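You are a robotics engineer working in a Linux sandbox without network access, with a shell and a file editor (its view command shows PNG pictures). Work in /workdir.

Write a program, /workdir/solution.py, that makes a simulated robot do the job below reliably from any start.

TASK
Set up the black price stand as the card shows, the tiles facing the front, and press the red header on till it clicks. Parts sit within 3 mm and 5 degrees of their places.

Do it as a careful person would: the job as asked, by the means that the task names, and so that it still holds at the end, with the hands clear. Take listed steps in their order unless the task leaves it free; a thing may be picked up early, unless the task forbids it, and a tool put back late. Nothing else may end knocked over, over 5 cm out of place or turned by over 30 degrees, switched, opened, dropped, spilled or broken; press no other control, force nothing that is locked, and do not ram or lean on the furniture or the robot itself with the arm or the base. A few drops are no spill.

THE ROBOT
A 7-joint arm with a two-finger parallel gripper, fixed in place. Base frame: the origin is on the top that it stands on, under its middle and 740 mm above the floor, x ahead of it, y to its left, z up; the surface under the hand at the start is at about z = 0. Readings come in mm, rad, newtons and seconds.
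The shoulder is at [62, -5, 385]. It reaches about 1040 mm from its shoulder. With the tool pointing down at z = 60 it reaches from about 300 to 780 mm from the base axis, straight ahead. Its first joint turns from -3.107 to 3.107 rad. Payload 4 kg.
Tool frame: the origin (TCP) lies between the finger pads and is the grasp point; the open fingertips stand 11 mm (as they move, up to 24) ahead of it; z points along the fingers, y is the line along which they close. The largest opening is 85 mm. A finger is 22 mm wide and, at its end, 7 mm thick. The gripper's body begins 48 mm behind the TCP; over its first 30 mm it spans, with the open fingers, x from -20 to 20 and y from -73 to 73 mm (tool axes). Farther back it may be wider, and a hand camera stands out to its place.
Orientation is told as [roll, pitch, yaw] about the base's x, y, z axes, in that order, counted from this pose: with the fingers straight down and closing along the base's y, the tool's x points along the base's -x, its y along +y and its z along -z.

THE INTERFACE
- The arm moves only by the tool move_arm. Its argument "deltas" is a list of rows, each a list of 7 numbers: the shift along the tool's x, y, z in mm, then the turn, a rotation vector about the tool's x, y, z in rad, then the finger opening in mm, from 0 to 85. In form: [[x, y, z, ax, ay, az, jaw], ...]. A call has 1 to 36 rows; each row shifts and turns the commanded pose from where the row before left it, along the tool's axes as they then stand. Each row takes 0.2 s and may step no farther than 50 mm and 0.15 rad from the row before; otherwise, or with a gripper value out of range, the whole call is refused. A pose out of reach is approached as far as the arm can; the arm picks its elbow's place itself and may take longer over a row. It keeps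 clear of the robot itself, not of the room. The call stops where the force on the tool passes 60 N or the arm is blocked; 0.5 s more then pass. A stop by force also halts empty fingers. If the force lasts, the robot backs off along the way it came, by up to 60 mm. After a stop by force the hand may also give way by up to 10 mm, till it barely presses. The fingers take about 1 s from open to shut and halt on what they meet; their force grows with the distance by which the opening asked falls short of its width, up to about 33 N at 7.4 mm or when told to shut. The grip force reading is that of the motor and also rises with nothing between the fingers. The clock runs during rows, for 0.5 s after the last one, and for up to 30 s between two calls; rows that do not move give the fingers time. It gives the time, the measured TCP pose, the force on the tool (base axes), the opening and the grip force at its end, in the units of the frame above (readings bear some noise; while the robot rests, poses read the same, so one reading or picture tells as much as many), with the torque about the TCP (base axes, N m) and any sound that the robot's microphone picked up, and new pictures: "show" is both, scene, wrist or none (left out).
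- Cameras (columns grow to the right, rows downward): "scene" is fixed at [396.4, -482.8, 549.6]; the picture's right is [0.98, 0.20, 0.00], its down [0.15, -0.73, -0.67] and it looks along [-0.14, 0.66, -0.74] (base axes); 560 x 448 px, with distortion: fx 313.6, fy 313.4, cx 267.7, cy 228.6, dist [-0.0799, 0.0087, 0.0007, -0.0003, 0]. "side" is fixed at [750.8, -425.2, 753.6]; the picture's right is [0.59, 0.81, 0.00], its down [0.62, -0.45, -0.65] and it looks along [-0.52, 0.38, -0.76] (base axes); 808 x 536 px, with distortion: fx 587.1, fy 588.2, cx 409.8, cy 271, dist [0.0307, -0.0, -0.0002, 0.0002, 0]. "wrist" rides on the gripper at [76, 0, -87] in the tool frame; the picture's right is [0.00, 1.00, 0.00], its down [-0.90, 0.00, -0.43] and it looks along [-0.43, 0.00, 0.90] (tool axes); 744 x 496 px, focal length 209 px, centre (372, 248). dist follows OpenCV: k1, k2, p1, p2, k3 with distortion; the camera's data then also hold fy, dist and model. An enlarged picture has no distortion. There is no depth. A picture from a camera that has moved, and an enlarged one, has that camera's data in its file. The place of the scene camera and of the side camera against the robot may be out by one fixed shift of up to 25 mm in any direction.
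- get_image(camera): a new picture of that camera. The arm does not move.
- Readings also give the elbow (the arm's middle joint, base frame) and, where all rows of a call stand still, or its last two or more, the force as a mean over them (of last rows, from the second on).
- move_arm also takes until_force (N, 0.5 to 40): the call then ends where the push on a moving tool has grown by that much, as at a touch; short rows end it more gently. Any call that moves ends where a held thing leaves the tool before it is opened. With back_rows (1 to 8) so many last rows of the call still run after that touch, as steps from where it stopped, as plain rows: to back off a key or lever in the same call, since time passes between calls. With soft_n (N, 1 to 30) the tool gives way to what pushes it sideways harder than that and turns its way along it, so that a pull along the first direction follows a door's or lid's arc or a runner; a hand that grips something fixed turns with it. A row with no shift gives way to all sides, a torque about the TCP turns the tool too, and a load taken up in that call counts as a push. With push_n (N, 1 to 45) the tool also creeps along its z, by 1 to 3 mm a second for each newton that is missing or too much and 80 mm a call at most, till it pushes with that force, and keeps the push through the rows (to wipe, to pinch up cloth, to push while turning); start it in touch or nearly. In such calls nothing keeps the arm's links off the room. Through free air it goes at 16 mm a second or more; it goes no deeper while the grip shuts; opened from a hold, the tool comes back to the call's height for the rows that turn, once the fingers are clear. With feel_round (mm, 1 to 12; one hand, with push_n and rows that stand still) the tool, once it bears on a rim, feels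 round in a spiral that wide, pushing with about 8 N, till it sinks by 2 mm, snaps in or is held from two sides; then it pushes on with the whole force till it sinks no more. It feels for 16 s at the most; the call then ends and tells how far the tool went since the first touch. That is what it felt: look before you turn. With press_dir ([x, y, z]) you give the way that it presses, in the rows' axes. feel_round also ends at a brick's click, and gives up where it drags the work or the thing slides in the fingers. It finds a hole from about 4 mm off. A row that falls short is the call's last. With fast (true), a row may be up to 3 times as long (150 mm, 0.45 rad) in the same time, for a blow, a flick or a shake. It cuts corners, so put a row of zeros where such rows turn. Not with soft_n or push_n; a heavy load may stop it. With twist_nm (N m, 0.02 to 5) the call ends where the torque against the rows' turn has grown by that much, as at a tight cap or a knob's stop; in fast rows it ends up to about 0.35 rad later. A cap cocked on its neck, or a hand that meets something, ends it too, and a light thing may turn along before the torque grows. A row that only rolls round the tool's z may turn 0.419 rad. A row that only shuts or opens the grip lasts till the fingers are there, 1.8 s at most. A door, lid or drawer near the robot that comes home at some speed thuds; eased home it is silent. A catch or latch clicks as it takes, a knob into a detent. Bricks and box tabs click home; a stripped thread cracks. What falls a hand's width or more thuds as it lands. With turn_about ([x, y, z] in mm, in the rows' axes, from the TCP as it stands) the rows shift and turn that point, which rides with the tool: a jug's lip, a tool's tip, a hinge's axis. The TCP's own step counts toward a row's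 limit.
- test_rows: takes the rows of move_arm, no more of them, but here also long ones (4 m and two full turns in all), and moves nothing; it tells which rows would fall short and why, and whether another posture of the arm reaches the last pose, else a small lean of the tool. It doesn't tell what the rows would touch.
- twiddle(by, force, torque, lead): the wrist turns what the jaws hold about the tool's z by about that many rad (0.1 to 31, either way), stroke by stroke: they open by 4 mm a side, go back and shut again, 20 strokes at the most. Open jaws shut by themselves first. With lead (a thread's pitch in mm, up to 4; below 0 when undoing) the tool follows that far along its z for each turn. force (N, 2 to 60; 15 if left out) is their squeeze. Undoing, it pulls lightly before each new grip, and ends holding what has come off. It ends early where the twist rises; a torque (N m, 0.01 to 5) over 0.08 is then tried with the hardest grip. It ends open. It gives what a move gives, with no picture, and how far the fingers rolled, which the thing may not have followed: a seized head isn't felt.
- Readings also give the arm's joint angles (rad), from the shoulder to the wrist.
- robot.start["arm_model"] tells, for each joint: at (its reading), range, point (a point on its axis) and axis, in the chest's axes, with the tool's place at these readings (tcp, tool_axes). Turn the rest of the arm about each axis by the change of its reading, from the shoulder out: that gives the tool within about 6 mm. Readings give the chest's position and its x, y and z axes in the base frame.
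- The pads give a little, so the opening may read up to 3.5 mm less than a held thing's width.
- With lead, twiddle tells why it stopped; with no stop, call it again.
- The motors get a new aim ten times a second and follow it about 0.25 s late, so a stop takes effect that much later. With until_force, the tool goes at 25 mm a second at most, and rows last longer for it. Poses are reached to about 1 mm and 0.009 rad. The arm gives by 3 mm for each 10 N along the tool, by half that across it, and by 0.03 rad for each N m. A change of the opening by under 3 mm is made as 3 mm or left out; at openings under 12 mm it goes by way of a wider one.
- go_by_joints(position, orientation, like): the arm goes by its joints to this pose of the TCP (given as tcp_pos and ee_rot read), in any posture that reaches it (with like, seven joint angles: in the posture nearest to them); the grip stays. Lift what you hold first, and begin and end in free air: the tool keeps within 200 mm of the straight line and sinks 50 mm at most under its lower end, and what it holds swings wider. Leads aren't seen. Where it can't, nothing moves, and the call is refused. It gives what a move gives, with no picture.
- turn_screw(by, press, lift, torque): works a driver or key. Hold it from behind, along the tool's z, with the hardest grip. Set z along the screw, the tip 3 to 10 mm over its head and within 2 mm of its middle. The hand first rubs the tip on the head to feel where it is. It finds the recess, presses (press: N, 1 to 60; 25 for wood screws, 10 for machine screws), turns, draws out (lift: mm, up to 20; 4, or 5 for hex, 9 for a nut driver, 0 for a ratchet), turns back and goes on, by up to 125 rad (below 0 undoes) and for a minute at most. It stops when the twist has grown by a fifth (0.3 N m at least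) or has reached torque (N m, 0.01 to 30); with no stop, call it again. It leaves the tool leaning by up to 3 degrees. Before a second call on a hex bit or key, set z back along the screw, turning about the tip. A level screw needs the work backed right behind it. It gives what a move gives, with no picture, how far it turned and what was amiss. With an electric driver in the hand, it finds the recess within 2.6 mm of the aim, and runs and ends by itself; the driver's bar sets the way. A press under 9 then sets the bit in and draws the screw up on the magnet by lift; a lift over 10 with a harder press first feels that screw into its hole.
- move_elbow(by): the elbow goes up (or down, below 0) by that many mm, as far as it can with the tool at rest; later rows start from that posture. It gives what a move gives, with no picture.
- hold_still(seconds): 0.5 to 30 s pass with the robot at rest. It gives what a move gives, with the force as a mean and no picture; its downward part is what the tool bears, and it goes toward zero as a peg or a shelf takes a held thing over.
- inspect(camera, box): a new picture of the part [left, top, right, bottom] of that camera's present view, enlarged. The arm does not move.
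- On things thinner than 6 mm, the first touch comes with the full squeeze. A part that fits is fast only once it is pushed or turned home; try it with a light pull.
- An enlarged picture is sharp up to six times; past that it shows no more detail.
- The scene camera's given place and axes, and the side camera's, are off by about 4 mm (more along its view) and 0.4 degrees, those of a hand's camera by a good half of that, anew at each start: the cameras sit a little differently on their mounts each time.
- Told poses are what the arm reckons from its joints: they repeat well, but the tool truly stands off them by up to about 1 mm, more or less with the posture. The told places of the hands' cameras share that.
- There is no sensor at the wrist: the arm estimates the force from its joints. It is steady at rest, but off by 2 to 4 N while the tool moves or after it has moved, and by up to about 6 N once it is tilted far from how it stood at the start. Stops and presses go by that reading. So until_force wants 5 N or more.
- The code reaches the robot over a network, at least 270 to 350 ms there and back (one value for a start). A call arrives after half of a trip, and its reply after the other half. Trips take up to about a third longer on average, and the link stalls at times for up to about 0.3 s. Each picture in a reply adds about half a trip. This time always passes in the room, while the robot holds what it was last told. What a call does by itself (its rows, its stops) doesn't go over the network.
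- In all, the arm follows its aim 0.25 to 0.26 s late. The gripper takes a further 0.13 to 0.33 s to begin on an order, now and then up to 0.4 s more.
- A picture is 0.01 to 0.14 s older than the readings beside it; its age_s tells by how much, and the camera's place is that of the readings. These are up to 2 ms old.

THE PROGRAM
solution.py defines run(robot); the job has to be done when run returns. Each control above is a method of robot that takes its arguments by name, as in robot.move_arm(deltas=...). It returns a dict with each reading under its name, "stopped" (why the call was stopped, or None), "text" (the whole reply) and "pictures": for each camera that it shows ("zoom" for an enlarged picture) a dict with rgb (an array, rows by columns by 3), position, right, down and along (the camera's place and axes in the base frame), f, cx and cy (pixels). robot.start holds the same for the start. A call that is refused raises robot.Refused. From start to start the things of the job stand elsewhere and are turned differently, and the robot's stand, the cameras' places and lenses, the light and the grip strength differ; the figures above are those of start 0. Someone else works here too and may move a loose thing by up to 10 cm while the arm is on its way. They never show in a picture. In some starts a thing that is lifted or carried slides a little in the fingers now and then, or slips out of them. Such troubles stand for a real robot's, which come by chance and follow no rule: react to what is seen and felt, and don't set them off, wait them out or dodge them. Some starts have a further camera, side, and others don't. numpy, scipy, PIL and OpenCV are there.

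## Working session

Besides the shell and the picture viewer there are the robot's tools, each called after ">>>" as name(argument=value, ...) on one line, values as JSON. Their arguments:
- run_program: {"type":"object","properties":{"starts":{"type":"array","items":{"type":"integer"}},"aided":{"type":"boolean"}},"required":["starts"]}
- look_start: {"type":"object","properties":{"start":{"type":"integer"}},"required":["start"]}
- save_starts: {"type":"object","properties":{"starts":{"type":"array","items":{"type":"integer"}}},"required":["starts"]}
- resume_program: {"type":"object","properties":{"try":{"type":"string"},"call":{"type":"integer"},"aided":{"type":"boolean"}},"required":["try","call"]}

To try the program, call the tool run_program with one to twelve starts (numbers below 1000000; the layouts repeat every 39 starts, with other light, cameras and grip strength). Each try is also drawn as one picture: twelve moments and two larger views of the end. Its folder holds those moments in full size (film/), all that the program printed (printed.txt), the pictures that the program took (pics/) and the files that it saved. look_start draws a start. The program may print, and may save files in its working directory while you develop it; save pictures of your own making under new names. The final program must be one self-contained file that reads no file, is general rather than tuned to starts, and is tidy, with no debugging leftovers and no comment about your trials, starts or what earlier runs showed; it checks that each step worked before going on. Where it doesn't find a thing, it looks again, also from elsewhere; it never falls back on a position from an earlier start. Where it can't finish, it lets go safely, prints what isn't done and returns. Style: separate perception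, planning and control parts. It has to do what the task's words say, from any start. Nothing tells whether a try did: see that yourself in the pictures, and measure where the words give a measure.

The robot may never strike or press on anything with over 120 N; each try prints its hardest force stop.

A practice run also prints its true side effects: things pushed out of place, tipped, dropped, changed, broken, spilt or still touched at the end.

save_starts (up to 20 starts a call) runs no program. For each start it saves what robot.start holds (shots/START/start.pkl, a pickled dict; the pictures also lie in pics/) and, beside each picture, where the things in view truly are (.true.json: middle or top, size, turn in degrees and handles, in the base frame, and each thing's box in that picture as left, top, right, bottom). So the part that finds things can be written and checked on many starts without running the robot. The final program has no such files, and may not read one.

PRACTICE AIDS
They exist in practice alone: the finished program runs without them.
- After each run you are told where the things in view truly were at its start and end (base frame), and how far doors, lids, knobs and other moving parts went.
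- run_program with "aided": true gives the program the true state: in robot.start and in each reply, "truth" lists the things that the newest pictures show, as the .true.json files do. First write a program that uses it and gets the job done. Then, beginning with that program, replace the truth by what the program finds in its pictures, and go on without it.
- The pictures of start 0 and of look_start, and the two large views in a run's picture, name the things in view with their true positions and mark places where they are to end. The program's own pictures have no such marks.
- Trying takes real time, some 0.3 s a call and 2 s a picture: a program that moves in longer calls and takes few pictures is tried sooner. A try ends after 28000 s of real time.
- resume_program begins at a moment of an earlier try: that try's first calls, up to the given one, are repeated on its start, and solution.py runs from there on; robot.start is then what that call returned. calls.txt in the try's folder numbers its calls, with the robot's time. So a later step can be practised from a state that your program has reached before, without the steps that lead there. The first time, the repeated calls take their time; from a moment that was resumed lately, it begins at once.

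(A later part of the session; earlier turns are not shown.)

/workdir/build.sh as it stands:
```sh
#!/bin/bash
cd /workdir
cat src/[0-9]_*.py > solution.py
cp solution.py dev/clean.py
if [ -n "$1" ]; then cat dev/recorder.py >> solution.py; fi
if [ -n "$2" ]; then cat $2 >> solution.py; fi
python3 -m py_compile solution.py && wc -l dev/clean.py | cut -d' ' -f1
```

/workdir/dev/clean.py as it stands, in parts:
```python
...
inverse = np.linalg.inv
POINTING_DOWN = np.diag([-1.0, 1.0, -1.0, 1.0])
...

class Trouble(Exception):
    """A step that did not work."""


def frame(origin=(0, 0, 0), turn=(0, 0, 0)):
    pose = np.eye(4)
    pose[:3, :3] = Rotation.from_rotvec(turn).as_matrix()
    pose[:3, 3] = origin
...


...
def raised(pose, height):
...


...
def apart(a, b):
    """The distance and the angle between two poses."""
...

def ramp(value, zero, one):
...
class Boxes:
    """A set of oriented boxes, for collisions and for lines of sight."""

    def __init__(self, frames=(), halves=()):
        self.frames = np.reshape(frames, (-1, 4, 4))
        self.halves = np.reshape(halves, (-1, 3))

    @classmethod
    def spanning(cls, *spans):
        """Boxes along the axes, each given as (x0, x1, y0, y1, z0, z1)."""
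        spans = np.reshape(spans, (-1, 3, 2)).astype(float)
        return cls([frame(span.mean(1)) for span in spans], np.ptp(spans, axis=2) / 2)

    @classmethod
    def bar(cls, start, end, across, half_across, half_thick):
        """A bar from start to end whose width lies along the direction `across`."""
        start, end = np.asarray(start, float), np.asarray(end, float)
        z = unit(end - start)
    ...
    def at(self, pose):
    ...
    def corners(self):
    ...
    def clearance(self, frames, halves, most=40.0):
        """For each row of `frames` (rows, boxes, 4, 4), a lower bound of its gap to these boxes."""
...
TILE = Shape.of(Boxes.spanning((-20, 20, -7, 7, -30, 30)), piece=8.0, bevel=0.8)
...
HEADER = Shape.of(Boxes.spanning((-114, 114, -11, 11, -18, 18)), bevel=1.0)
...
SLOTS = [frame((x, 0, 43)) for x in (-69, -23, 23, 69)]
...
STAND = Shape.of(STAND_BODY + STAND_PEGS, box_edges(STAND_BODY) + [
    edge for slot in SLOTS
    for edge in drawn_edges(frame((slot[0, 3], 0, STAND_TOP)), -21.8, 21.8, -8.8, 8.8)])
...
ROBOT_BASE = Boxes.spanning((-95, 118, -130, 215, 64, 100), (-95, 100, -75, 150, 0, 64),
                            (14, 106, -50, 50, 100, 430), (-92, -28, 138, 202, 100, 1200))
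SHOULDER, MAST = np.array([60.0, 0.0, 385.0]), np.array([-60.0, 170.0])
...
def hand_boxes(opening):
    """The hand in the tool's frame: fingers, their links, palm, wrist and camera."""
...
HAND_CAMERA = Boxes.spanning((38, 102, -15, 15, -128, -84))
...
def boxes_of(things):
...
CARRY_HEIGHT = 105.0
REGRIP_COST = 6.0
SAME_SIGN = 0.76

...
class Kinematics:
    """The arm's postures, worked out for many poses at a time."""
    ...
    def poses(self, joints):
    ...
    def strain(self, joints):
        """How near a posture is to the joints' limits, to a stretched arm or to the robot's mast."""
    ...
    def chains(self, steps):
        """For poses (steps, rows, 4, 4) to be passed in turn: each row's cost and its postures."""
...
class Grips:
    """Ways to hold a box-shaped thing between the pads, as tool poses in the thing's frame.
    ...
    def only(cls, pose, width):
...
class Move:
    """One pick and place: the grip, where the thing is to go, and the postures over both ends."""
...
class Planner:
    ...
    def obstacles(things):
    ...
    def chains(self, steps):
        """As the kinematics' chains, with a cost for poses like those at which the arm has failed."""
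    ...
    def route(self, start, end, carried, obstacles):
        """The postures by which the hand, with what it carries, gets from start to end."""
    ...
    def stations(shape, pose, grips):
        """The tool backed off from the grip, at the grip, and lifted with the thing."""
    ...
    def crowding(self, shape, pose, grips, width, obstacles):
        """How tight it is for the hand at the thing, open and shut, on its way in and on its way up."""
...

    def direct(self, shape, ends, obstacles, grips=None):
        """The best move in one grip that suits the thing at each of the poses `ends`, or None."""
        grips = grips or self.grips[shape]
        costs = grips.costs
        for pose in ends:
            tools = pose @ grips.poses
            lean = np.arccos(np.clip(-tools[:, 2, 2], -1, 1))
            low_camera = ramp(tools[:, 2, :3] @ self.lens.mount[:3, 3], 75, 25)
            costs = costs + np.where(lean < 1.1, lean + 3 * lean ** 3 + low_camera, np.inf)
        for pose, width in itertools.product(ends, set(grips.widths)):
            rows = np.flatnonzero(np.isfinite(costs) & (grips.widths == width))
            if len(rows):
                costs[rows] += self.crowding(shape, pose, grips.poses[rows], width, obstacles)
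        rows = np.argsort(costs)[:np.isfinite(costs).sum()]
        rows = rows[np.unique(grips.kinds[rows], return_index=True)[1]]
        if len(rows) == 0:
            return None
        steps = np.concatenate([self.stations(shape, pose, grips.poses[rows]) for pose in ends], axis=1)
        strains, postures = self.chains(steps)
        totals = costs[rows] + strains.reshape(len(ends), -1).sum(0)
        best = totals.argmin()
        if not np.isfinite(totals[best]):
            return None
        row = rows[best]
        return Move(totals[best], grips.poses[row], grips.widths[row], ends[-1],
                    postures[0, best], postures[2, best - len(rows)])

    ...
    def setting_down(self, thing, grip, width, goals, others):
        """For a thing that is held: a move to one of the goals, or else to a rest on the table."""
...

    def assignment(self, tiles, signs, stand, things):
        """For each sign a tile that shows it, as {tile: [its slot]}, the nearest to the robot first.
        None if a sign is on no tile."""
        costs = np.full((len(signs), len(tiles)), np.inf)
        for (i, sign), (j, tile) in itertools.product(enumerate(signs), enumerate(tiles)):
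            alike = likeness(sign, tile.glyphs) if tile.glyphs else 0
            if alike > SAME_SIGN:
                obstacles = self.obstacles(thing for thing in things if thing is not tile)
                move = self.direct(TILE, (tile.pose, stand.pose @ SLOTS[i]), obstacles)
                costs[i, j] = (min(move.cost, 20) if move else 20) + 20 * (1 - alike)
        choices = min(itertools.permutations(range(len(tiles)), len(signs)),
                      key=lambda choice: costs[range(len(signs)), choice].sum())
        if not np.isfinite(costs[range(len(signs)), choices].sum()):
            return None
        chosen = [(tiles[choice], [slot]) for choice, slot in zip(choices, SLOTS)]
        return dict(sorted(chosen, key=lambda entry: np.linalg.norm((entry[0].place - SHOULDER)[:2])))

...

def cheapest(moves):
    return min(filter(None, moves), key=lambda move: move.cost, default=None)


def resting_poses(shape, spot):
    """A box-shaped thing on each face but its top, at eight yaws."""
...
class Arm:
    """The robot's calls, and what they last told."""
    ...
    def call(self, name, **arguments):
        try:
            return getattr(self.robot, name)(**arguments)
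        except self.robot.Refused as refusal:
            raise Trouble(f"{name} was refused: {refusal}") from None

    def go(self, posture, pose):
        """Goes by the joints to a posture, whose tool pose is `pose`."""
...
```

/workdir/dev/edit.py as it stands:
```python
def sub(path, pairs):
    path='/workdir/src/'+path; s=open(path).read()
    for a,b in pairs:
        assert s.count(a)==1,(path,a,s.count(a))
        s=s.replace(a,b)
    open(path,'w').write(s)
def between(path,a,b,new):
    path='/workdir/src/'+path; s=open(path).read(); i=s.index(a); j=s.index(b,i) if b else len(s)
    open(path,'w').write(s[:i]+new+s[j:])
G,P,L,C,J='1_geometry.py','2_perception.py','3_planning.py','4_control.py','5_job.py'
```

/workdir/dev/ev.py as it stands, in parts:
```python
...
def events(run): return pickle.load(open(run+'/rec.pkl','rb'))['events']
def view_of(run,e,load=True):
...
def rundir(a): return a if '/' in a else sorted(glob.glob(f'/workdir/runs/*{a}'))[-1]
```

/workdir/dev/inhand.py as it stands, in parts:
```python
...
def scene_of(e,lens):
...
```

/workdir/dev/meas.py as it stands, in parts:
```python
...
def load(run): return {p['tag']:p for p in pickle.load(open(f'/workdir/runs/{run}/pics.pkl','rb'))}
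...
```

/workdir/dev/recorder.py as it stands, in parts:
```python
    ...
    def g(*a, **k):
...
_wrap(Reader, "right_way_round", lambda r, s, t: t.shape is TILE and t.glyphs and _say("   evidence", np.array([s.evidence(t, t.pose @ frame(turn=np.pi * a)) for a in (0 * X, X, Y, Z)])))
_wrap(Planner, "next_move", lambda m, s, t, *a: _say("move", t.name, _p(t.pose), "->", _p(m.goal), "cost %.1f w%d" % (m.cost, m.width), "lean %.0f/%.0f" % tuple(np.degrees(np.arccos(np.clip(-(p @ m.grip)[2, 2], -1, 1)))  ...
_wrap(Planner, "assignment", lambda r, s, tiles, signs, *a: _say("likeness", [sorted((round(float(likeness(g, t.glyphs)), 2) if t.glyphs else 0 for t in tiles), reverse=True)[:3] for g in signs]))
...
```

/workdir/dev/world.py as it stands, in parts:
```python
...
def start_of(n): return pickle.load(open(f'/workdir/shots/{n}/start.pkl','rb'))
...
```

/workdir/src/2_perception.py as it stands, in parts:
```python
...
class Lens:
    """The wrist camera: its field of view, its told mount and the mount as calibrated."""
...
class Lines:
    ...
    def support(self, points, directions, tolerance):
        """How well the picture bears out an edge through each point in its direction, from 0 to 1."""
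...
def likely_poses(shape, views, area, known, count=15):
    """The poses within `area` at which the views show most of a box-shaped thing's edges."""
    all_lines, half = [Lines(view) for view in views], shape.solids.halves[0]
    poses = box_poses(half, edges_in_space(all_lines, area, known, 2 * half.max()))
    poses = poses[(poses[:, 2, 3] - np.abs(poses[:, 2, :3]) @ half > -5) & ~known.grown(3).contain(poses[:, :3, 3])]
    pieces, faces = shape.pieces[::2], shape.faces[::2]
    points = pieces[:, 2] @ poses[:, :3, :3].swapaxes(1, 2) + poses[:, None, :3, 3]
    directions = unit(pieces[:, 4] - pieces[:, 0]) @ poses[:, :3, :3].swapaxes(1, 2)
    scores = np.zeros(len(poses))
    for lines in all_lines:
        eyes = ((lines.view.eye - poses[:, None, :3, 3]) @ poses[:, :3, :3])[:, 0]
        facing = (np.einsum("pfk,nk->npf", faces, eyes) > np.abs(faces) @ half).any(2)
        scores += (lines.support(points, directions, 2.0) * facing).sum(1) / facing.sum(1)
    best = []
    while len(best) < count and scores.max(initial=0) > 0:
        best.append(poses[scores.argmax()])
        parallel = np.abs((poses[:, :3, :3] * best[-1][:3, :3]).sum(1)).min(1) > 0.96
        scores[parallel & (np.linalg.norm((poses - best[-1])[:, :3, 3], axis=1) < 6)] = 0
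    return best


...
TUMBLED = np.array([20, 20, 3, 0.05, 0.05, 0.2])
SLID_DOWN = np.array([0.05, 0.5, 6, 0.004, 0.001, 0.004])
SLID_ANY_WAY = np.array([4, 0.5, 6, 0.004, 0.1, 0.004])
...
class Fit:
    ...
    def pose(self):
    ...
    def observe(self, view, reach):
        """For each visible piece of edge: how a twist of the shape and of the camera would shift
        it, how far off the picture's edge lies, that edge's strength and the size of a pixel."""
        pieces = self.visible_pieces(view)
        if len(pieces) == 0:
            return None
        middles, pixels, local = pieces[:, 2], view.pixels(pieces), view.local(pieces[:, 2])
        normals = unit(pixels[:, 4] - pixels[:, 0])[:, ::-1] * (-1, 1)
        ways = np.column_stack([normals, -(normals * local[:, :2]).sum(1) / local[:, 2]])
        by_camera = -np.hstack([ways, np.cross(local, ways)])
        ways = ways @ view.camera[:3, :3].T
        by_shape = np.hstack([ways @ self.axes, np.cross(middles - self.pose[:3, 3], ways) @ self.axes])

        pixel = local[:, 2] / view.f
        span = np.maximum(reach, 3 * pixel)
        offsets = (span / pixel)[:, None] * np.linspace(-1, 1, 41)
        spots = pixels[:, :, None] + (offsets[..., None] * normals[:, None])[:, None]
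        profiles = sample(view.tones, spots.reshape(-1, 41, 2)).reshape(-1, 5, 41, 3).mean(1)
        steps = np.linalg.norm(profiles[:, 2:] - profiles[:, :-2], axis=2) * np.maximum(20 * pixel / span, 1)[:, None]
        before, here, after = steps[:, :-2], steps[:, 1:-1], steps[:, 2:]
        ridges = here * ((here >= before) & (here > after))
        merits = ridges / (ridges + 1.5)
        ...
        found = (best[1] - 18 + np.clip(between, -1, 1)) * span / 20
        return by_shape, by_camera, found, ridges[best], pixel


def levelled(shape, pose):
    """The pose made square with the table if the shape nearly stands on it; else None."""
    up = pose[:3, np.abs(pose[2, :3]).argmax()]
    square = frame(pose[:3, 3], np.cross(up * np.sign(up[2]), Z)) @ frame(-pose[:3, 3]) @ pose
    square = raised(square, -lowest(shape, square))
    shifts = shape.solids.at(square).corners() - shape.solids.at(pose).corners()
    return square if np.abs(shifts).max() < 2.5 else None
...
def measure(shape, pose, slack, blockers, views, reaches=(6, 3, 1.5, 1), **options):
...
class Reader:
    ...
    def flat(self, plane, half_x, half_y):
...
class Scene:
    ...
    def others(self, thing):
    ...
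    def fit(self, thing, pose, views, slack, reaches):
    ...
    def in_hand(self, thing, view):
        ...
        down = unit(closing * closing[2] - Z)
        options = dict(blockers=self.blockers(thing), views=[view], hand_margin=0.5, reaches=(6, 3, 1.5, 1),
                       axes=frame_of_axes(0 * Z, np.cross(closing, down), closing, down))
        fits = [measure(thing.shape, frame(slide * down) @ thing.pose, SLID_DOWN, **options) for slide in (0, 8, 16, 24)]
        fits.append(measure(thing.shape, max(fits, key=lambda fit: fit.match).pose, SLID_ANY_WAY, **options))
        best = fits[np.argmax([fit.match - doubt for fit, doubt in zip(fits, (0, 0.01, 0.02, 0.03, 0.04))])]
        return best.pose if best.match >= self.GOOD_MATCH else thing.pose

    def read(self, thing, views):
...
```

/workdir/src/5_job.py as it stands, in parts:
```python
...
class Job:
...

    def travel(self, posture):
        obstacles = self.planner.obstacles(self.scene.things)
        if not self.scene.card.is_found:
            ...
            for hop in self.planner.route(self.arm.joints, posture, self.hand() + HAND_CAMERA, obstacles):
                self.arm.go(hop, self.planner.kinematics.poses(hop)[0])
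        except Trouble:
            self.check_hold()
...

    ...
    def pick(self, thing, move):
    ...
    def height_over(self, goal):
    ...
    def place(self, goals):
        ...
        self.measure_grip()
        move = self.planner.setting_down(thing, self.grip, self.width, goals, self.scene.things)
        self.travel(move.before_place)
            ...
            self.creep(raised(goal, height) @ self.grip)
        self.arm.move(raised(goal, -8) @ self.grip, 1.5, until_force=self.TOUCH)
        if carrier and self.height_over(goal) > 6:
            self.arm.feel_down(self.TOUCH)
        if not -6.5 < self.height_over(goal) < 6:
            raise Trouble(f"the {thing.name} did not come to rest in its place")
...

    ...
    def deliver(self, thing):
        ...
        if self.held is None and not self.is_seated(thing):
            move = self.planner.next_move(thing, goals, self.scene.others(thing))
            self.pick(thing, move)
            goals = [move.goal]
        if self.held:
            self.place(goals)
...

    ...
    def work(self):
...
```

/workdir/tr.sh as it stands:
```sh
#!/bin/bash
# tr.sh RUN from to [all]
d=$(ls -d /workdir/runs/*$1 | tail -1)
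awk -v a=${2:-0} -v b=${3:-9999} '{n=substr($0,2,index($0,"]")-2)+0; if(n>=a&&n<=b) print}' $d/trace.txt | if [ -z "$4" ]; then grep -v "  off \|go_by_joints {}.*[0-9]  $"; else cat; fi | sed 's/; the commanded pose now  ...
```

```bash
cd /workdir && ./tr.sh 017_start12 56 74 all | grep -v " off "; grep -h -B3 "RECOVER go_by" runs/01[67]_start[1456]/trace.txt | cut -c1-200; sed -n 60,75p runs/017_start12/calls.txt | cut -c1-330; cat dev/world.py
```

```text
[ 56] settle tile True (207.0 -205.9 7.1 y-64.0 t88.7) m0.89/170 tw[ 0.07 -0.11  0.03 -0.27  0.01 -0.04] err[0.1 -0.1 0.1 y0.0 tilt90] lens [-1.41  1.96  2.8 ] [0.03 0.11 0.06]
[ 56]    evidence [-0.45 -0.5  -1.63  0.44]
[ 56] read tile True (207.0 -205.9 7.1 y116.0 t88.7)
[ 56] move tile (207.0 -205.9 7.1 y116.0 t88.7) -> (426.4 -255.3 43.0 y-1.4 t0.0) cost 13.1 w40 lean 29/60 grip [ 0.   21.34 27.32]
[ 57]     move_arm {} [ 430.1 -115.   189.8] F [0.6 0.3 0.4] w 56.2  
[ 58]     go_by_joints {} [ 264.1 -179.2   94.6] F [2.  0.1 0.7] w 56.2  
[ 59] confirm tile True (208.4 -205.1 7.6 y116.1 t90.0) m0.97/35 tw[ 1.37  0.79  0.63 -0.01  0.02  0.08] err[0.2 -1.7 0.6 y0.1 tilt90]
[ 60]     move_arm uf10.0} [ 246.4 -186.4   54.9] F [0.6 0.2 1.2] w 56.2  
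[ 61] confirm tile True (208.4 -205.2 7.6 y116.1 t90.0) m1.00/35 tw[ 0.02 -0.09  0.62  0.    0.02  0.03] err[0.1 -1.6 0.6 y0.1 tilt90]
[ 62]     move_arm uf10.0} [ 232.9 -193.4   28.7] F [ 1.7  0.  -0.3] w 56.2  
[ 63]     move_arm {} [ 232.4 -193.3   28.9] F [ 1.  -0.4  0. ] w 40.2  
[ 64]     move_arm uf15.0} [ 232.9 -192.6  134. ] F [1.3 0.4 0.1] w 40.2  
[ 65] in_hand tile moved [-0.2   0.04 -0.  ] 0.1 wide: m1.00/25 tw[ 1.08 -0.01 -0.75  0.03  1.21  0.06] err[-0.4 -2.0 0.7 y-0.2 tilt90]
[ 65] RECOVER go_by_joints was refused: it found no way there; nothing moved
[ 66]     move_arm uf20} [ 232.7 -192.2  165.4] F [ 0.9 -0.8 -0.4] w 40.2  
[ 67]     move_arm uf20} [ 232.7 -192.2  165.1] F [ 0.9 -0.7 -0.5] w 40.2  
[ 69] in_hand tile moved [-0.01  0.41  0.19] 1.0 wide: m1.00/25 tw[0.2  0.01 0.24 0.   1.   0.  ] err[-0.2 -2.2 1.4 y-0.2 tilt90]
[ 69] RECOVER go_by_joints was refused: it found no way there; nothing moved
[ 70]     move_arm uf20} [ 232.8 -192.2  180.3] F [ 2.1 -0.7 -1.3] w 40.2  
[ 71]     move_arm uf20} [ 232.7 -192.2  180.1] F [ 2.  -0.8 -1.2] w 40.2  
[ 73] in_hand tile moved [-0.    0.12  0.  ] 0.1 wide: m1.00/25 tw[-0.2  -0.    0.08  0.03 -0.03 -0.01] err[0.5 -2.1 1.5 y-0.2 tilt90]
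[ 73] RECOVER go_by_joints was refused: it found no way there; nothing moved
[ 74]     move_arm uf20} [ 232.4 -192.3  195. ] F [ 1.3 -0.4 -0.4] w 40.2  
[194] in_hand tile moved [-0.24  0.22 -0.07] 0.1 wide: m1.00/21 tw[-1.11  0.02  0.83 -0.02 -0.04 -0.04] err[-1.3 0.4 1.5 y0.9 tilt74]
[195]     go_by_joints {} [688.1 170.5 319.1] F [-1.7 -2.7 -0.4] w 14.0  
[195]         off [-0.49  0.52 -0.19] [-0.2   0.    0.03]
[195] RECOVER go_by_joints was refused: it found no way there; nothing moved
--
[248]     move_arm {'until_force': 15.0} [196.7   5.3 130. ] F [ 0.  -0.2  0.8] w 59.8  
[248]         off [-0.13 -0.03 -0.21] [-0.08  0.14  0.15]
[249] in_hand tile moved [-0.    0.3   0.44] 0.0 wide: m1.00/29 tw[ 0.73 -0.13 -0.33  0.01 -0.36  0.02] err[-1.7 -0.4 0.6 y-0.4 tilt90]
[249] RECOVER go_by_joints was refused: it found no way there; nothing moved
60 196.0 s move_arm
61 196.3 s inspect
62 198.6 s move_arm
63 200.2 s move_arm
64 205.3 s move_arm
65 205.7 s inspect
66 208.5 s move_arm
67 209.5 s move_arm
68 209.9 s get_image
69 210.5 s inspect
70 212.6 s move_arm
71 213.7 s move_arm
72 214.1 s get_image
73 214.7 s inspect
74 216.8 s move_arm
75 217.9 s move_arm
import sys,json,glob,pickle,time
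sys.path.insert(0,'/workdir')
import numpy as np
from clean import *
def truth_list(n):
    out=[]
    for f in sorted(glob.glob(f'/workdir/shots/{n}/pics/*.true.json')):
        out+=json.load(open(f))['things']
    return out
def tpose(t,z=None): return level(*t['centre'][:2],np.radians(t['yaw']),t['centre'][2] if z is None else z)
def true_world(L):
    d={t['name']:t for t in L}
    W={}
    W['stand']=Thing('stand',STAND,tpose(d['price stand'],0))
    h=d['sale header']; W['header']=Thing('header',HEADER,tpose(h)@(frame(turn=np.pi/2*X) if h['tilt']>45 else np.eye(4)))
    if 'price card' in d: W['card']=Thing('card',CARD,tpose(d['price card'],0))
    else:
        k=[k for k in d if 'card' in k]
        if k: W['card']=Thing('card',CARD,tpose(d[k[0]],0))
    W['A']=Thing('A',HOLDER,tpose(d['currency tile'],0)@frame((-36,-40,0)))
    W['B']=Thing('B',HOLDER,tpose(d['number six tile'],0)@frame((36,40,0)))
    for hn,names in (('A',['2a','3','9a','AED']),('B',['6','9b','4','2b'])):
        for nme,p in zip(names,POCKETS): W[nme]=Thing(nme,TILE,W[hn].pose@p,W[hn])
    return W
def start_of(n): return pickle.load(open(f'/workdir/shots/{n}/start.pkl','rb'))
def tool_of(r):
    p=frame(r['tcp_pos']); p[:3,:3]=Rotation.from_euler('xyz',r['ee_rot']).as_matrix(); return p@POINTING_DOWN
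LAYOUTS=[n for n in range(39) if n!=29]
def load_pic(f):
    p={k:(np.array(v) if isinstance(v,list) else v) for k,v in json.load(open(f[:-4]+'.json')).items()}
    p['rgb']=cv2.imread(f)[...,::-1].copy(); return p
def draw(img,view,shape,pose,col=(0,255,0),blockers=Boxes()):
    f=Fit(shape,pose,ON_TABLE,blockers)
    for pc in f.visible_pieces(view):
        u=view.pixels(pc)-0.5
        cv2.line(img,tuple((u[0]*16).astype(int)),tuple((u[-1]*16).astype(int)),col,1,cv2.LINE_AA,4)
    return img
def bgr(view): return view.rgb[...,::-1].astype(np.uint8).copy()
def yaw_of(p): return np.degrees(np.arctan2(p[1,0],p[0,0]))
def err(a,b,sym=180):
    return np.r_[(a-b)[:2,3],(yaw_of(a)-yaw_of(b)+sym/2)%sym-sym/2]
np.set_printoptions(precision=2,suppress=True,linewidth=170)
def recs(ns=None):
    out=[]
    for f in sorted(glob.glob('/workdir/runs/01[012]_start*/rec.pkl'),key=lambda f:int(f.split('start')[1].split('/')[0])):
        n=int(f.split('start')[1].split('/')[0])
        if ns and n not in ns: continue
        r=pickle.load(open(f,'rb')); st=r['start']
        lens=Lens(st['pictures']['wrist'],tool_of(st))
        V={}
        for p in r['pics']: V.setdefault(p['tag'],[]).append(View(p,lens,p['opening']))
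        W=true_world(r['truth']+truth_list(n))
        if 'card' not in W: W['card']=Thing('card',CARD,r['card']@frame(-4.5*Y))
        yield n,lens,V,W,st
def args(): return [int(a) for a in sys.argv[1:] if a.isdigit()]
def calibrated(ns=None):
    for n,lens,V,W,st in recs(ns):
        shape={'stand':STAND,'A':FULL_HOLDER,'B':FULL_HOLDER,'header':HEADER}
        def blockers(k): return sum((shape[j].solids.at(W[j].pose) for j in shape if j!=k),ROBOT_BASE+W['card'].boxes)
        fits={k:Fit(shape[k],W[k].pose,ON_TABLE,blockers(k)) for k in shape}
        close=[v for k in V if k not in('over','card-1') for v in V[k]]
        align(list(fits.values()),close,(8,5,3,1.5,1),lens)
        for k,f in fits.items():
            for t in W.values():
                if t.carrier is W[k]: t.pose=f.pose@inverse(W[k].pose)@t.pose
            W[k].pose=f.pose
        yield n,lens,V,W,st
```

```bash
cd /workdir && cat > dev/x_refuse.py <<'EOF'

def run(robot):
    arm = Arm(robot); 
    start = _pickle.load(open('/workdir/shots/12/start.pkl', 'rb'))
    print(robot.start.keys())
    print('joints', arm.joints)
    K = Kinematics(robot.start if 'arm_model' in robot.start else start)
    print(K.low, K.high)
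    grip = _pickle.load(open('/workdir/tmp/hop.pkl', 'rb'))
    arm.jaw = 0
    for name, target in grip:
        a = arm.joints.copy()
        print(name, 'target', target, K.poses(target)[0][:3, 3])
        for share in (1, 0.75, 0.5, 0.25):
            q = a + share * (target - a)
            try:
                arm.go(q, K.poses(q)[0]); print('  ok', share, q, arm.joints); break
            except Trouble as t: print('  refused', share, q, K.poses(q)[0][:3, 3])
        for k in range(12):
            a = arm.joints.copy()
            if np.abs(a - target).max() < 0.1: break
            q = a + (target - a) * min(1, 0.3 / np.abs(a - target).max())
            try:
                arm.go(q, K.poses(q)[0]); print('  step ok', q, arm.joints)
            except Trouble as t: print('  step refused', q, K.poses(q)[0][:3, 3]); break
EOF
cd dev && cat > t_x.py <<'EOF'
from inhand import *
from world import start_of
run=rundir('017_start12')
e=[e for e in events(run) if e['kind']=='in_hand' and e['n']==65][0]
v=view_of(run,e); S,me=scene_of(e,v.lens)
st=start_of(12); P=Planner(st,Arm.__new__(Arm) and Lens(st['pictures']['wrist'],frame(st['tcp_pos'],Rotation.from_euler('xyz',st['ee_rot']).as_rotvec())@POINTING_DOWN))
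stand=[t for t in S.things if t.shape is STAND][0]
goal=min((stand.pose@s for s in SLOTS),key=lambda g:np.linalg.norm(g[:2,3]-(426.4,-255.3)))
m=P.setting_down(me,e['grip'],40,[goal],S.others(me))
print(m.cost,m.before_place, e['tools'][0])
c,q=P.kinematics.chains(e['tools'][0][None,None]); print(q)
hops=P.route(q[0,0],m.before_place,hand_boxes(40)+HAND_CAMERA+TILE.solids.at(inverse(e['grip'])),P.obstacles(S.others(me)))
print(np.array(hops))
pickle.dump([(str(i),h) for i,h in enumerate(hops)],open('../tmp/hop.pkl','wb'))
t=time.time(); print(len(P.grips[TILE].poses),len(P.grips[HEADER].poses)); 
for r in resting_poses(TILE,(400,0,0))[::4]:
    t=time.time(); m=P.direct(TILE,(r,),P.obstacles(S.others(me))); print(time.time()-t,m and m.cost)
EOF
python3 t_x.py; cd ..; ./build.sh dev dev/x_refuse.py
```

```text
5.212174741179086 [ 0.67  1.16  0.85  2.11  0.76  0.39 -2.5 ] [[   0.78    0.44   -0.45  232.76]
 [   0.38   -0.9    -0.22 -193.02]
 [  -0.5     0.     -0.87  133.61]
 [   0.      0.      0.      1.  ]]
[[[-0.39  0.69 -0.    2.23  0.63  0.68  0.25]]]
[[ 0.81  0.96  0.74  2.06  0.66  0.72 -2.42]
 [ 0.67  1.16  0.85  2.11  0.76  0.39 -2.5 ]]
2880 3840
0.3975067138671875 0.6515054148532811
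0.39653539657592773 0.6515054148532802
0.45230722427368164 0.6585832249956138
0.4088146686553955 0.6641661329223121
0.4119870662689209 0.664166132922316
0.39984607696533203 0.6585832249956166
0.13814496994018555 4.36589322233668
0.2107255458831787 4.365893222336679
0.15021371841430664 4.365893222336676
0.14820551872253418 4.365893222336676
1738
```

>>> resume_program(try="017_start12", call=65, aided=true)

```text
start 12: the program crashed; ended at 206 s after 0 calls; force stops 0; side effects: price tile six right is still touched; picture: runs/018_start12/film.png
truly, at the start (base frame, mm): price stand middle [403.0, -255.0, 42.0], turned -2.0 degrees; currency tile middle [619.0, -434.0, 39.0], turned -175.0 degrees; number two tile middle [683.0, -348.0, 39.0], turned -175.0 degrees; number six tile middle [107.0, -215.0, 39.0], turned 158.0 degrees; number two tile middle [10.0, -263.0, 39.0], turned 158.0 degrees; sale header middle [334.0, -372.0, 11.0], turned 7.0 degrees
truly, at the end (base frame, mm): price stand middle [403.0, -255.0, 42.0], turned -2.0 degrees; currency tile middle [619.0, -434.0, 39.0], turned -175.0 degrees; number two tile middle [683.0, -348.0, 39.0], turned -175.0 degrees; number six tile middle [207.0, -205.0, 112.0], turned 116.0 degrees; number two tile middle [10.0, -263.0, 39.0], turned 158.0 degrees; sale header middle [334.0, -372.0, 11.0], turned 7.0 degrees; number nine tile middle [77.0, -289.0, 39.0], turned 158.0 degrees; number four tile middle [40.0, -189.0, 39.0], turned 158.0 degrees; tile holder middle [58.0, -239.0, 9.0], turned 158.0 degrees; price change card middle [330.0, -552.0, 133.0], turned 177.0 degrees; number nine tile middle [611.0, -355.0, 39.0], turned -175.0 degrees
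Traceback (most recent call last):
  File "solution.py", line 1823, in run
    arm = Arm(robot);
  File "solution.py", line 1328, in __init__
    self.lens = Lens(robot.start["pictures"]["wrist"], self.pose)
                     ~~~~~~~~~~~~~~~~~~~~~~~^^^^^^^^^
KeyError: 'wrist'
```

```bash
cd /workdir && sed -i 's/    arm = Arm(robot); /    robot.start["pictures"] = robot.get_image(camera="wrist")["pictures"]; arm = Arm(robot)/' dev/x_refuse.py && ./build.sh dev dev/x_refuse.py
```

```text
1738
```

>>> resume_program(try="017_start12", call=64, aided=true)

```text
start 12: the program ran to its end; ended at 221 s after 7 calls; force stops 0; side effects: price tile six right is still touched; picture: runs/019_start12/film.png
truly, at the start (base frame, mm): price stand middle [403.0, -255.0, 42.0], turned -2.0 degrees; currency tile middle [619.0, -434.0, 39.0], turned -175.0 degrees; number two tile middle [683.0, -348.0, 39.0], turned -175.0 degrees; number six tile middle [107.0, -215.0, 39.0], turned 158.0 degrees; number two tile middle [10.0, -263.0, 39.0], turned 158.0 degrees; sale header middle [334.0, -372.0, 11.0], turned 7.0 degrees
truly, at the end (base frame, mm): price stand middle [403.0, -255.0, 42.0], turned -2.0 degrees; currency tile middle [619.0, -434.0, 39.0], turned -175.0 degrees; number two tile middle [683.0, -348.0, 39.0], turned -175.0 degrees; number six tile middle [427.0, -256.0, 134.0], turned -1.0 degrees; number two tile middle [10.0, -263.0, 39.0], turned 158.0 degrees; sale header middle [334.0, -372.0, 11.0], turned 7.0 degrees; number nine tile middle [611.0, -355.0, 39.0], turned -175.0 degrees; tile holder middle [651.0, -391.0, 9.0], turned -175.0 degrees; price change card middle [330.0, -552.0, 133.0], turned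 177.0 degrees; number three tile middle [691.0, -428.0, 39.0], turned -175.0 degrees; number nine tile middle [77.0, -289.0, 39.0], turned 158.0 degrees; tile holder middle [58.0, -239.0, 9.0], turned 158.0 degrees; number four tile middle [40.0, -189.0, 39.0], turned 158.0 degrees
dict_keys(['stopped', 'text', 'time', 'tcp_pos', 'ee_rot', 'force', 'wrist_torque', 'gripper_width', 'grasp_force', 'joint angles', 'elbow', "joints allow a turn about the tool's z of", 'chest position', 'chest axes', 'truth', 'pictures', 'arm_model'])
joints [-0.35  0.69  0.04  2.24  0.6   0.67  0.29]
[-3.05 -2.2  -3.05  0.03 -3.05 -2.04 -3.05] [3.05 2.2  3.05 2.53 3.05 2.04 3.05]
0 target [ 0.81  0.96  0.74  2.06  0.66  0.72 -2.42] [ 429.05 -147.23  211.6 ]
  refused 1 [ 0.81  0.96  0.74  2.06  0.66  0.72 -2.42] [ 429.05 -147.23  211.6 ]
  ok 0.75 [ 0.52  0.89  0.56  2.1   0.65  0.7  -1.75] [ 0.53  0.9   0.58  2.11  0.63  0.69 -1.72]
  step ok [ 0.65  0.92  0.65  2.09  0.64  0.7  -2.02] [ 0.65  0.92  0.64  2.09  0.65  0.7  -2.03]
  step ok [ 0.77  0.95  0.72  2.07  0.66  0.71 -2.33] [ 0.79  0.96  0.74  2.06  0.63  0.71 -2.3 ]
  step ok [ 0.81  0.96  0.74  2.06  0.66  0.72 -2.42] [ 0.83  0.97  0.76  2.06  0.64  0.71 -2.4 ]
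1 target [ 0.67  1.16  0.85  2.11  0.76  0.39 -2.5 ] [ 427.03 -233.9   161.76]
  ok 1 [ 0.67  1.16  0.85  2.11  0.76  0.39 -2.5 ] [ 0.68  1.17  0.86  2.1   0.73  0.38 -2.47]
```

```bash
cd /workdir/dev && cat > e1.py <<'EOF'
from edit import *
between(L,'    def direct(self, shape, ends','    def assignment(','''    def suitability(self, shape, pose, grips, obstacles):
        """What each grip costs with the thing at this pose: by its lean, by want of room and by the arm's strain."""
        tools = pose @ grips.poses
        lean = np.arccos(np.clip(-tools[:, 2, 2], -1, 1))
        low_camera = ramp(tools[:, 2, :3] @ self.lens.mount[:3, 3], 75, 25)
        costs = np.where(lean < 1.1, lean + 3 * lean ** 3 + low_camera, np.inf)
        for width in set(grips.widths[np.isfinite(costs)]):
            rows = np.isfinite(costs) & (grips.widths == width)
            costs[rows] += self.crowding(shape, pose, grips.poses[rows], width, obstacles)
        rows = np.argsort(costs + grips.costs)[:np.isfinite(costs).sum()]
        if len(rows):
            _, best_of_kind, kinds = np.unique(grips.kinds[rows], return_index=True, return_inverse=True)
            costs[rows] += self.chains(self.stations(shape, pose, grips.poses[rows[best_of_kind]]))[0][kinds]
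        return costs

    @staticmethod
    def free_spots(things, count=3):
        """Roomy spots of the table, between the robot and the things that stand on it."""
        outline = np.concatenate([boxes_of(things).corners()[:, :2], [(150, -100), (150, 100)]])
        hull = cv2.convexHull(outline.astype(np.float32))
        spots = np.array([(x, y, 0) for x in range(-200, 800, 30) for y in range(-700, 700, 30)
                          if cv2.pointPolygonTest(hull, (x, y), True) > 20])
        post = Boxes.spanning((0, 0, 0, 0, 0, 250))
        room = (boxes_of(things) + ROBOT_BASE).clearance(
            np.array([frame(spot) for spot in spots])[:, None] @ post.frames, post.halves, 140.0)
        reach = np.linalg.norm((spots - SHOULDER)[:, :2], axis=1)
        costs = np.where(room > 35, np.abs(reach - 440) / 3 + np.abs(spots[:, 1]) / 20 - room, np.inf)
        chosen = []
        while len(chosen) < count and np.isfinite(costs.min()):
            chosen.append(spots[costs.argmin()])
            costs[np.linalg.norm(spots - chosen[-1], axis=1) < 100] = np.inf
        return chosen

    def destinations(self, shape, goals, others):
        """Ever more poses at which to put a thing down: the goals, then rests at one spot of the table after
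        another. With them comes what it costs to get from each to a goal, in as many grips as that takes."""
        grips, obstacles = self.grips[shape], self.obstacles(others)
        poses, table = list(goals), []
        yield poses, np.zeros(len(poses))
        for spot in self.free_spots(others):
            poses = poses + resting_poses(shape, spot)
            table += [self.suitability(shape, pose, grips, obstacles) for pose in poses[len(table):]]
            is_goal = np.arange(len(poses)) < len(goals)
            putting, to_go = table * np.where(is_goal, 2, 1)[:, None], np.where(is_goal, 0, DEAD_END_COST)
            for _ in range(3):
                onward = grips.costs + (putting + to_go[:, None]).min(0)
                to_go = np.minimum(to_go, REGRIP_COST + (table + onward).min(1))
            yield poses, to_go

    def next_move(self, thing, goals, others, held_in=None):
        """A move to one of the goals, or else to a rest on the table from which the thing can be taken in a
        better grip. `held_in` is the grip in which it is held already."""
        shape, obstacles = thing.shape, self.obstacles(others)
        grips = held_in or self.grips[shape]
        taking = 0.0 if held_in else grips.costs + self.suitability(shape, thing.pose, grips, obstacles)
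        rows = np.flatnonzero(np.isfinite(taking + grips.costs))
        grips, taking, putting = grips.subset(rows), np.take(taking, rows), []
        for good_enough, (poses, to_go) in zip((REGRIP_COST + 4, 26, 34, np.inf), self.destinations(shape, goals, others)):
            putting += [self.suitability(shape, pose, grips, obstacles) * (2 if k < len(goals) else 1)
                        for k, pose in enumerate(poses) if k >= len(putting)]
            totals = taking + np.reshape(putting, (len(poses), len(rows))) + to_go[:, None]
            if totals.min(initial=np.inf) < good_enough:
                break
        for choice in np.argsort(totals, axis=None)[:min(np.isfinite(totals).sum(), 30)]:
            goal, row = poses[choice // len(rows)], choice % len(rows)
            ends = (goal,) if held_in else (thing.pose, goal)
            strains, postures = self.chains(np.hstack([self.stations(shape, end, grips.poses[[row]]) for end in ends]))
            if np.isfinite(strains).all():
                return Move(totals.flat[choice], grips.poses[row], grips.widths[row], goal, postures[0, 0], postures[2, -1])
        raise Trouble(f"no way to {'set down' if held_in else 'take hold of'} the {thing.name}")

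''')
sub(L,[('''                obstacles = self.obstacles(thing for thing in things if thing is not tile)
                move = self.direct(TILE, (tile.pose, stand.pose @ SLOTS[i]), obstacles)
                costs[i, j] = (min(move.cost, 20) if move else 20) + 20 * (1 - alike)
''','''                obstacles = self.obstacles(thing for thing in things if thing is not tile)
                moves = grips.costs + sum(self.suitability(TILE, pose, grips, obstacles)
                                          for pose in (tile.pose, stand.pose @ SLOTS[i]))
                costs[i, j] = min(moves.min(), 20) + 20 * (1 - alike)
'''),('''        costs = np.full((len(signs), len(tiles)), np.inf)
''','''        grips, costs = self.grips[TILE], np.full((len(signs), len(tiles)), np.inf)
'''),('''def cheapest(moves):
    return min(filter(None, moves), key=lambda move: move.cost, default=None)


''',''),('REGRIP_COST = 6.0\n','REGRIP_COST, DEAD_END_COST = 6.0, 60.0\n'),
('''    @classmethod
    def of(cls, shape, lens):
        half, corners''','''    def subset(self, rows):
        return Grips(self.poses[rows], self.widths[rows], self.kinds[rows], self.costs[rows])

    @classmethod
    def of(cls, shape, lens):
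        half, corners''')])
sub(G,[('''class Trouble(Exception):
    """A step that did not work."""
''','''class Trouble(Exception):
    """A step that did not work."""


class Refusal(Trouble):
    """A call that the robot did not take."""
''')])
sub(C,[('raise Trouble(f"{name} was refused','raise Refusal(f"{name} was refused')])
sub(J,[('''                self.arm.go(hop, self.planner.kinematics.poses(hop)[0])
''','''                self.hop(hop)
'''),('''    def travel(self, posture):
''','''    def hop(self, posture):
        """Goes straight by the joints; in halves where the robot refuses the whole."""
        try:
            self.arm.go(posture, self.planner.kinematics.poses(posture)[0])
        except Refusal:
            if np.abs(posture - self.arm.joints).max() < 0.3:
                raise
            self.hop((self.arm.joints + posture) / 2)
            self.hop(posture)

    def travel(self, posture):
'''),
('''self.planner.setting_down(thing, self.grip, self.width, goals, self.scene.things)''','''self.planner.next_move(thing, goals, self.scene.things, Grips.only(self.grip, self.width))'''),
('''            move = self.planner.next_move(thing, goals, self.scene.others(thing))
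            self.pick(thing, move)
            goals = [move.goal]
''','''            self.pick(thing, self.planner.next_move(thing, goals, self.scene.others(thing)))
'''),
('raised(goal, -8) @ self.grip, 1.5','raised(goal, -13) @ self.grip, 1.5'),
('-6.5 < self.height_over(goal) < 6','-11.5 < self.height_over(goal) < 7'),
('self.height_over(goal) > 6:','self.height_over(goal) > 7:'),
])
sub(P,[('''        scores += (lines.support(points, directions, 2.0) * facing).sum(1) / facing.sum(1)''','''        scores += (lines.support(points, directions, 2.0) * facing).sum(1) / np.maximum(facing.sum(1), 1)'''),
('''        fits = [measure(thing.shape, frame(slide * down) @ thing.pose, SLID_DOWN, **options) for slide in (0, 8, 16, 24)]
        fits.append(measure(thing.shape, max(fits, key=lambda fit: fit.match).pose, SLID_ANY_WAY, **options))
        best = fits[np.argmax([fit.match - doubt for fit, doubt in zip(fits, (0, 0.01, 0.02, 0.03, 0.04))])]
        return best.pose if best.match >= self.GOOD_MATCH else thing.pose
''','''        fits = [measure(thing.shape, frame(slide * down) @ thing.pose, SLID_DOWN, reaches=(2, 1), **options)
                for slide in range(-8, 24, 4)]
        best = max(fits, key=lambda fit: fit.firmness(view) - 0.008 * apart(fit.pose, thing.pose)[0])
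        other = measure(thing.shape, best.pose, SLID_ANY_WAY, **options)
        if other.match > best.match + 0.04 and other.firmness(view) > best.firmness(view):
            best = other
        return best.pose if best.match >= self.GOOD_MATCH else thing.pose
'''),
('''views=[view], hand_margin=0.5, reaches=(6, 3, 1.5, 1),
''','''views=[view], hand_margin=0.5,
'''),
('SLID_DOWN = np.array([0.05, 0.5, 6, 0.004, 0.001, 0.004])','SLID_DOWN = np.array([0.3, 0.5, 4, 0.004, 0.004, 0.004])'),
('''        return by_shape, by_camera, found, ridges[best], pixel
''','''        return by_shape, by_camera, found, ridges[best], pixel

    def firmness(self, view):
        """How firmly the picture's edges hold the shape against a shift along the third of `axes`."""
        if (observed := self.observe(view, 1.0)) is None:
            return 0.0
        by_shape, _, found, strength, _ = observed
        return np.abs(by_shape[:, 2]) @ (strength / (strength + 1.5) * np.exp(-(found / 0.7) ** 2) - 0.2)
''')])
EOF
python3 e1.py && cd .. && sed -i 's/lambda m, s, t, \*a: _say("move"/lambda m, s, t, *a: _say("move" if len(a) < 3 else "  put"/' dev/recorder.py && ./build.sh dev dev/x_drop.py && cd dev && cat > t_x.py <<'EOF'
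from inhand import *
from world import start_of
for name,ns in (('017_start5',None),('017_start12',None)):
    run=rundir(name); n=int(name.split('start')[1])
    st=start_of(n); P=Planner(st,Lens(st['pictures']['wrist'],frame(st['tcp_pos'],Rotation.from_euler('xyz',st['ee_rot']).as_rotvec())@POINTING_DOWN))
    es=[e for e in events(run) if e['kind']=='settle' and e['shape']=='tile']
    for e in es[-1:]:
        S,me=scene_of(e,None)
        stand=[t for t in S.things if t.shape is STAND][0]
        goals=[stand.pose@s for s in SLOTS if all(apart(t.pose,stand.pose@s)[0]>10 for t in S.things)][:1]
        print(P.free_spots(S.others(me)))
        for k in range(4):
            t=time.time(); m=P.next_move(me,goals,S.others(me)); t1=time.time()
            m2=P.next_move(me,goals,S.others(me),Grips.only(m.grip,m.width))
            print(name,e['n'],me.pose[:3,3],me.pose[:3,2],'->',m.goal[:3,3],m.goal[:3,2],round(m.cost,1),m.width,np.allclose(m.goal,m2.goal),round(m2.cost,1),'%.1f %.1f'%(t1-t,time.time()-t1))
            me.pose=m2.goal
            if me.pose[2,3]>40: break
EOF
python3 t_x.py
```

```text
1752
[array([550, -40,   0]), array([ 250, -100,    0]), array([280, 380,   0])]
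017_start5 224 [280.31 378.55   7.21] [-0.    1.    0.02] -> [ 250. -100.   30.] [0. 0. 1.] 21.7 40.0 True 14.2 17.1 16.5
017_start5 224 [ 250. -100.   30.] [0. 0. 1.] -> [364.21  62.14  43.2 ] [ 0. -0.  1.] 3.0 14.0 True 1.1 0.4 0.0
[array([340, -70,   0]), array([250, -10,   0]), array([ 460, -160,    0])]
017_start12 56 [ 206.97 -205.8     7.05] [0.9  0.44 0.02] -> [340. -70.  30.] [0. 0. 1.] 20.8 40.0 True 12.9 13.0 13.7
017_start12 56 [340. -70.  30.] [0. 0. 1.] -> [ 334.46 -253.17   42.96] [-0. -0.  1.] 1.7 14.0 True 0.0 0.4 0.0
```

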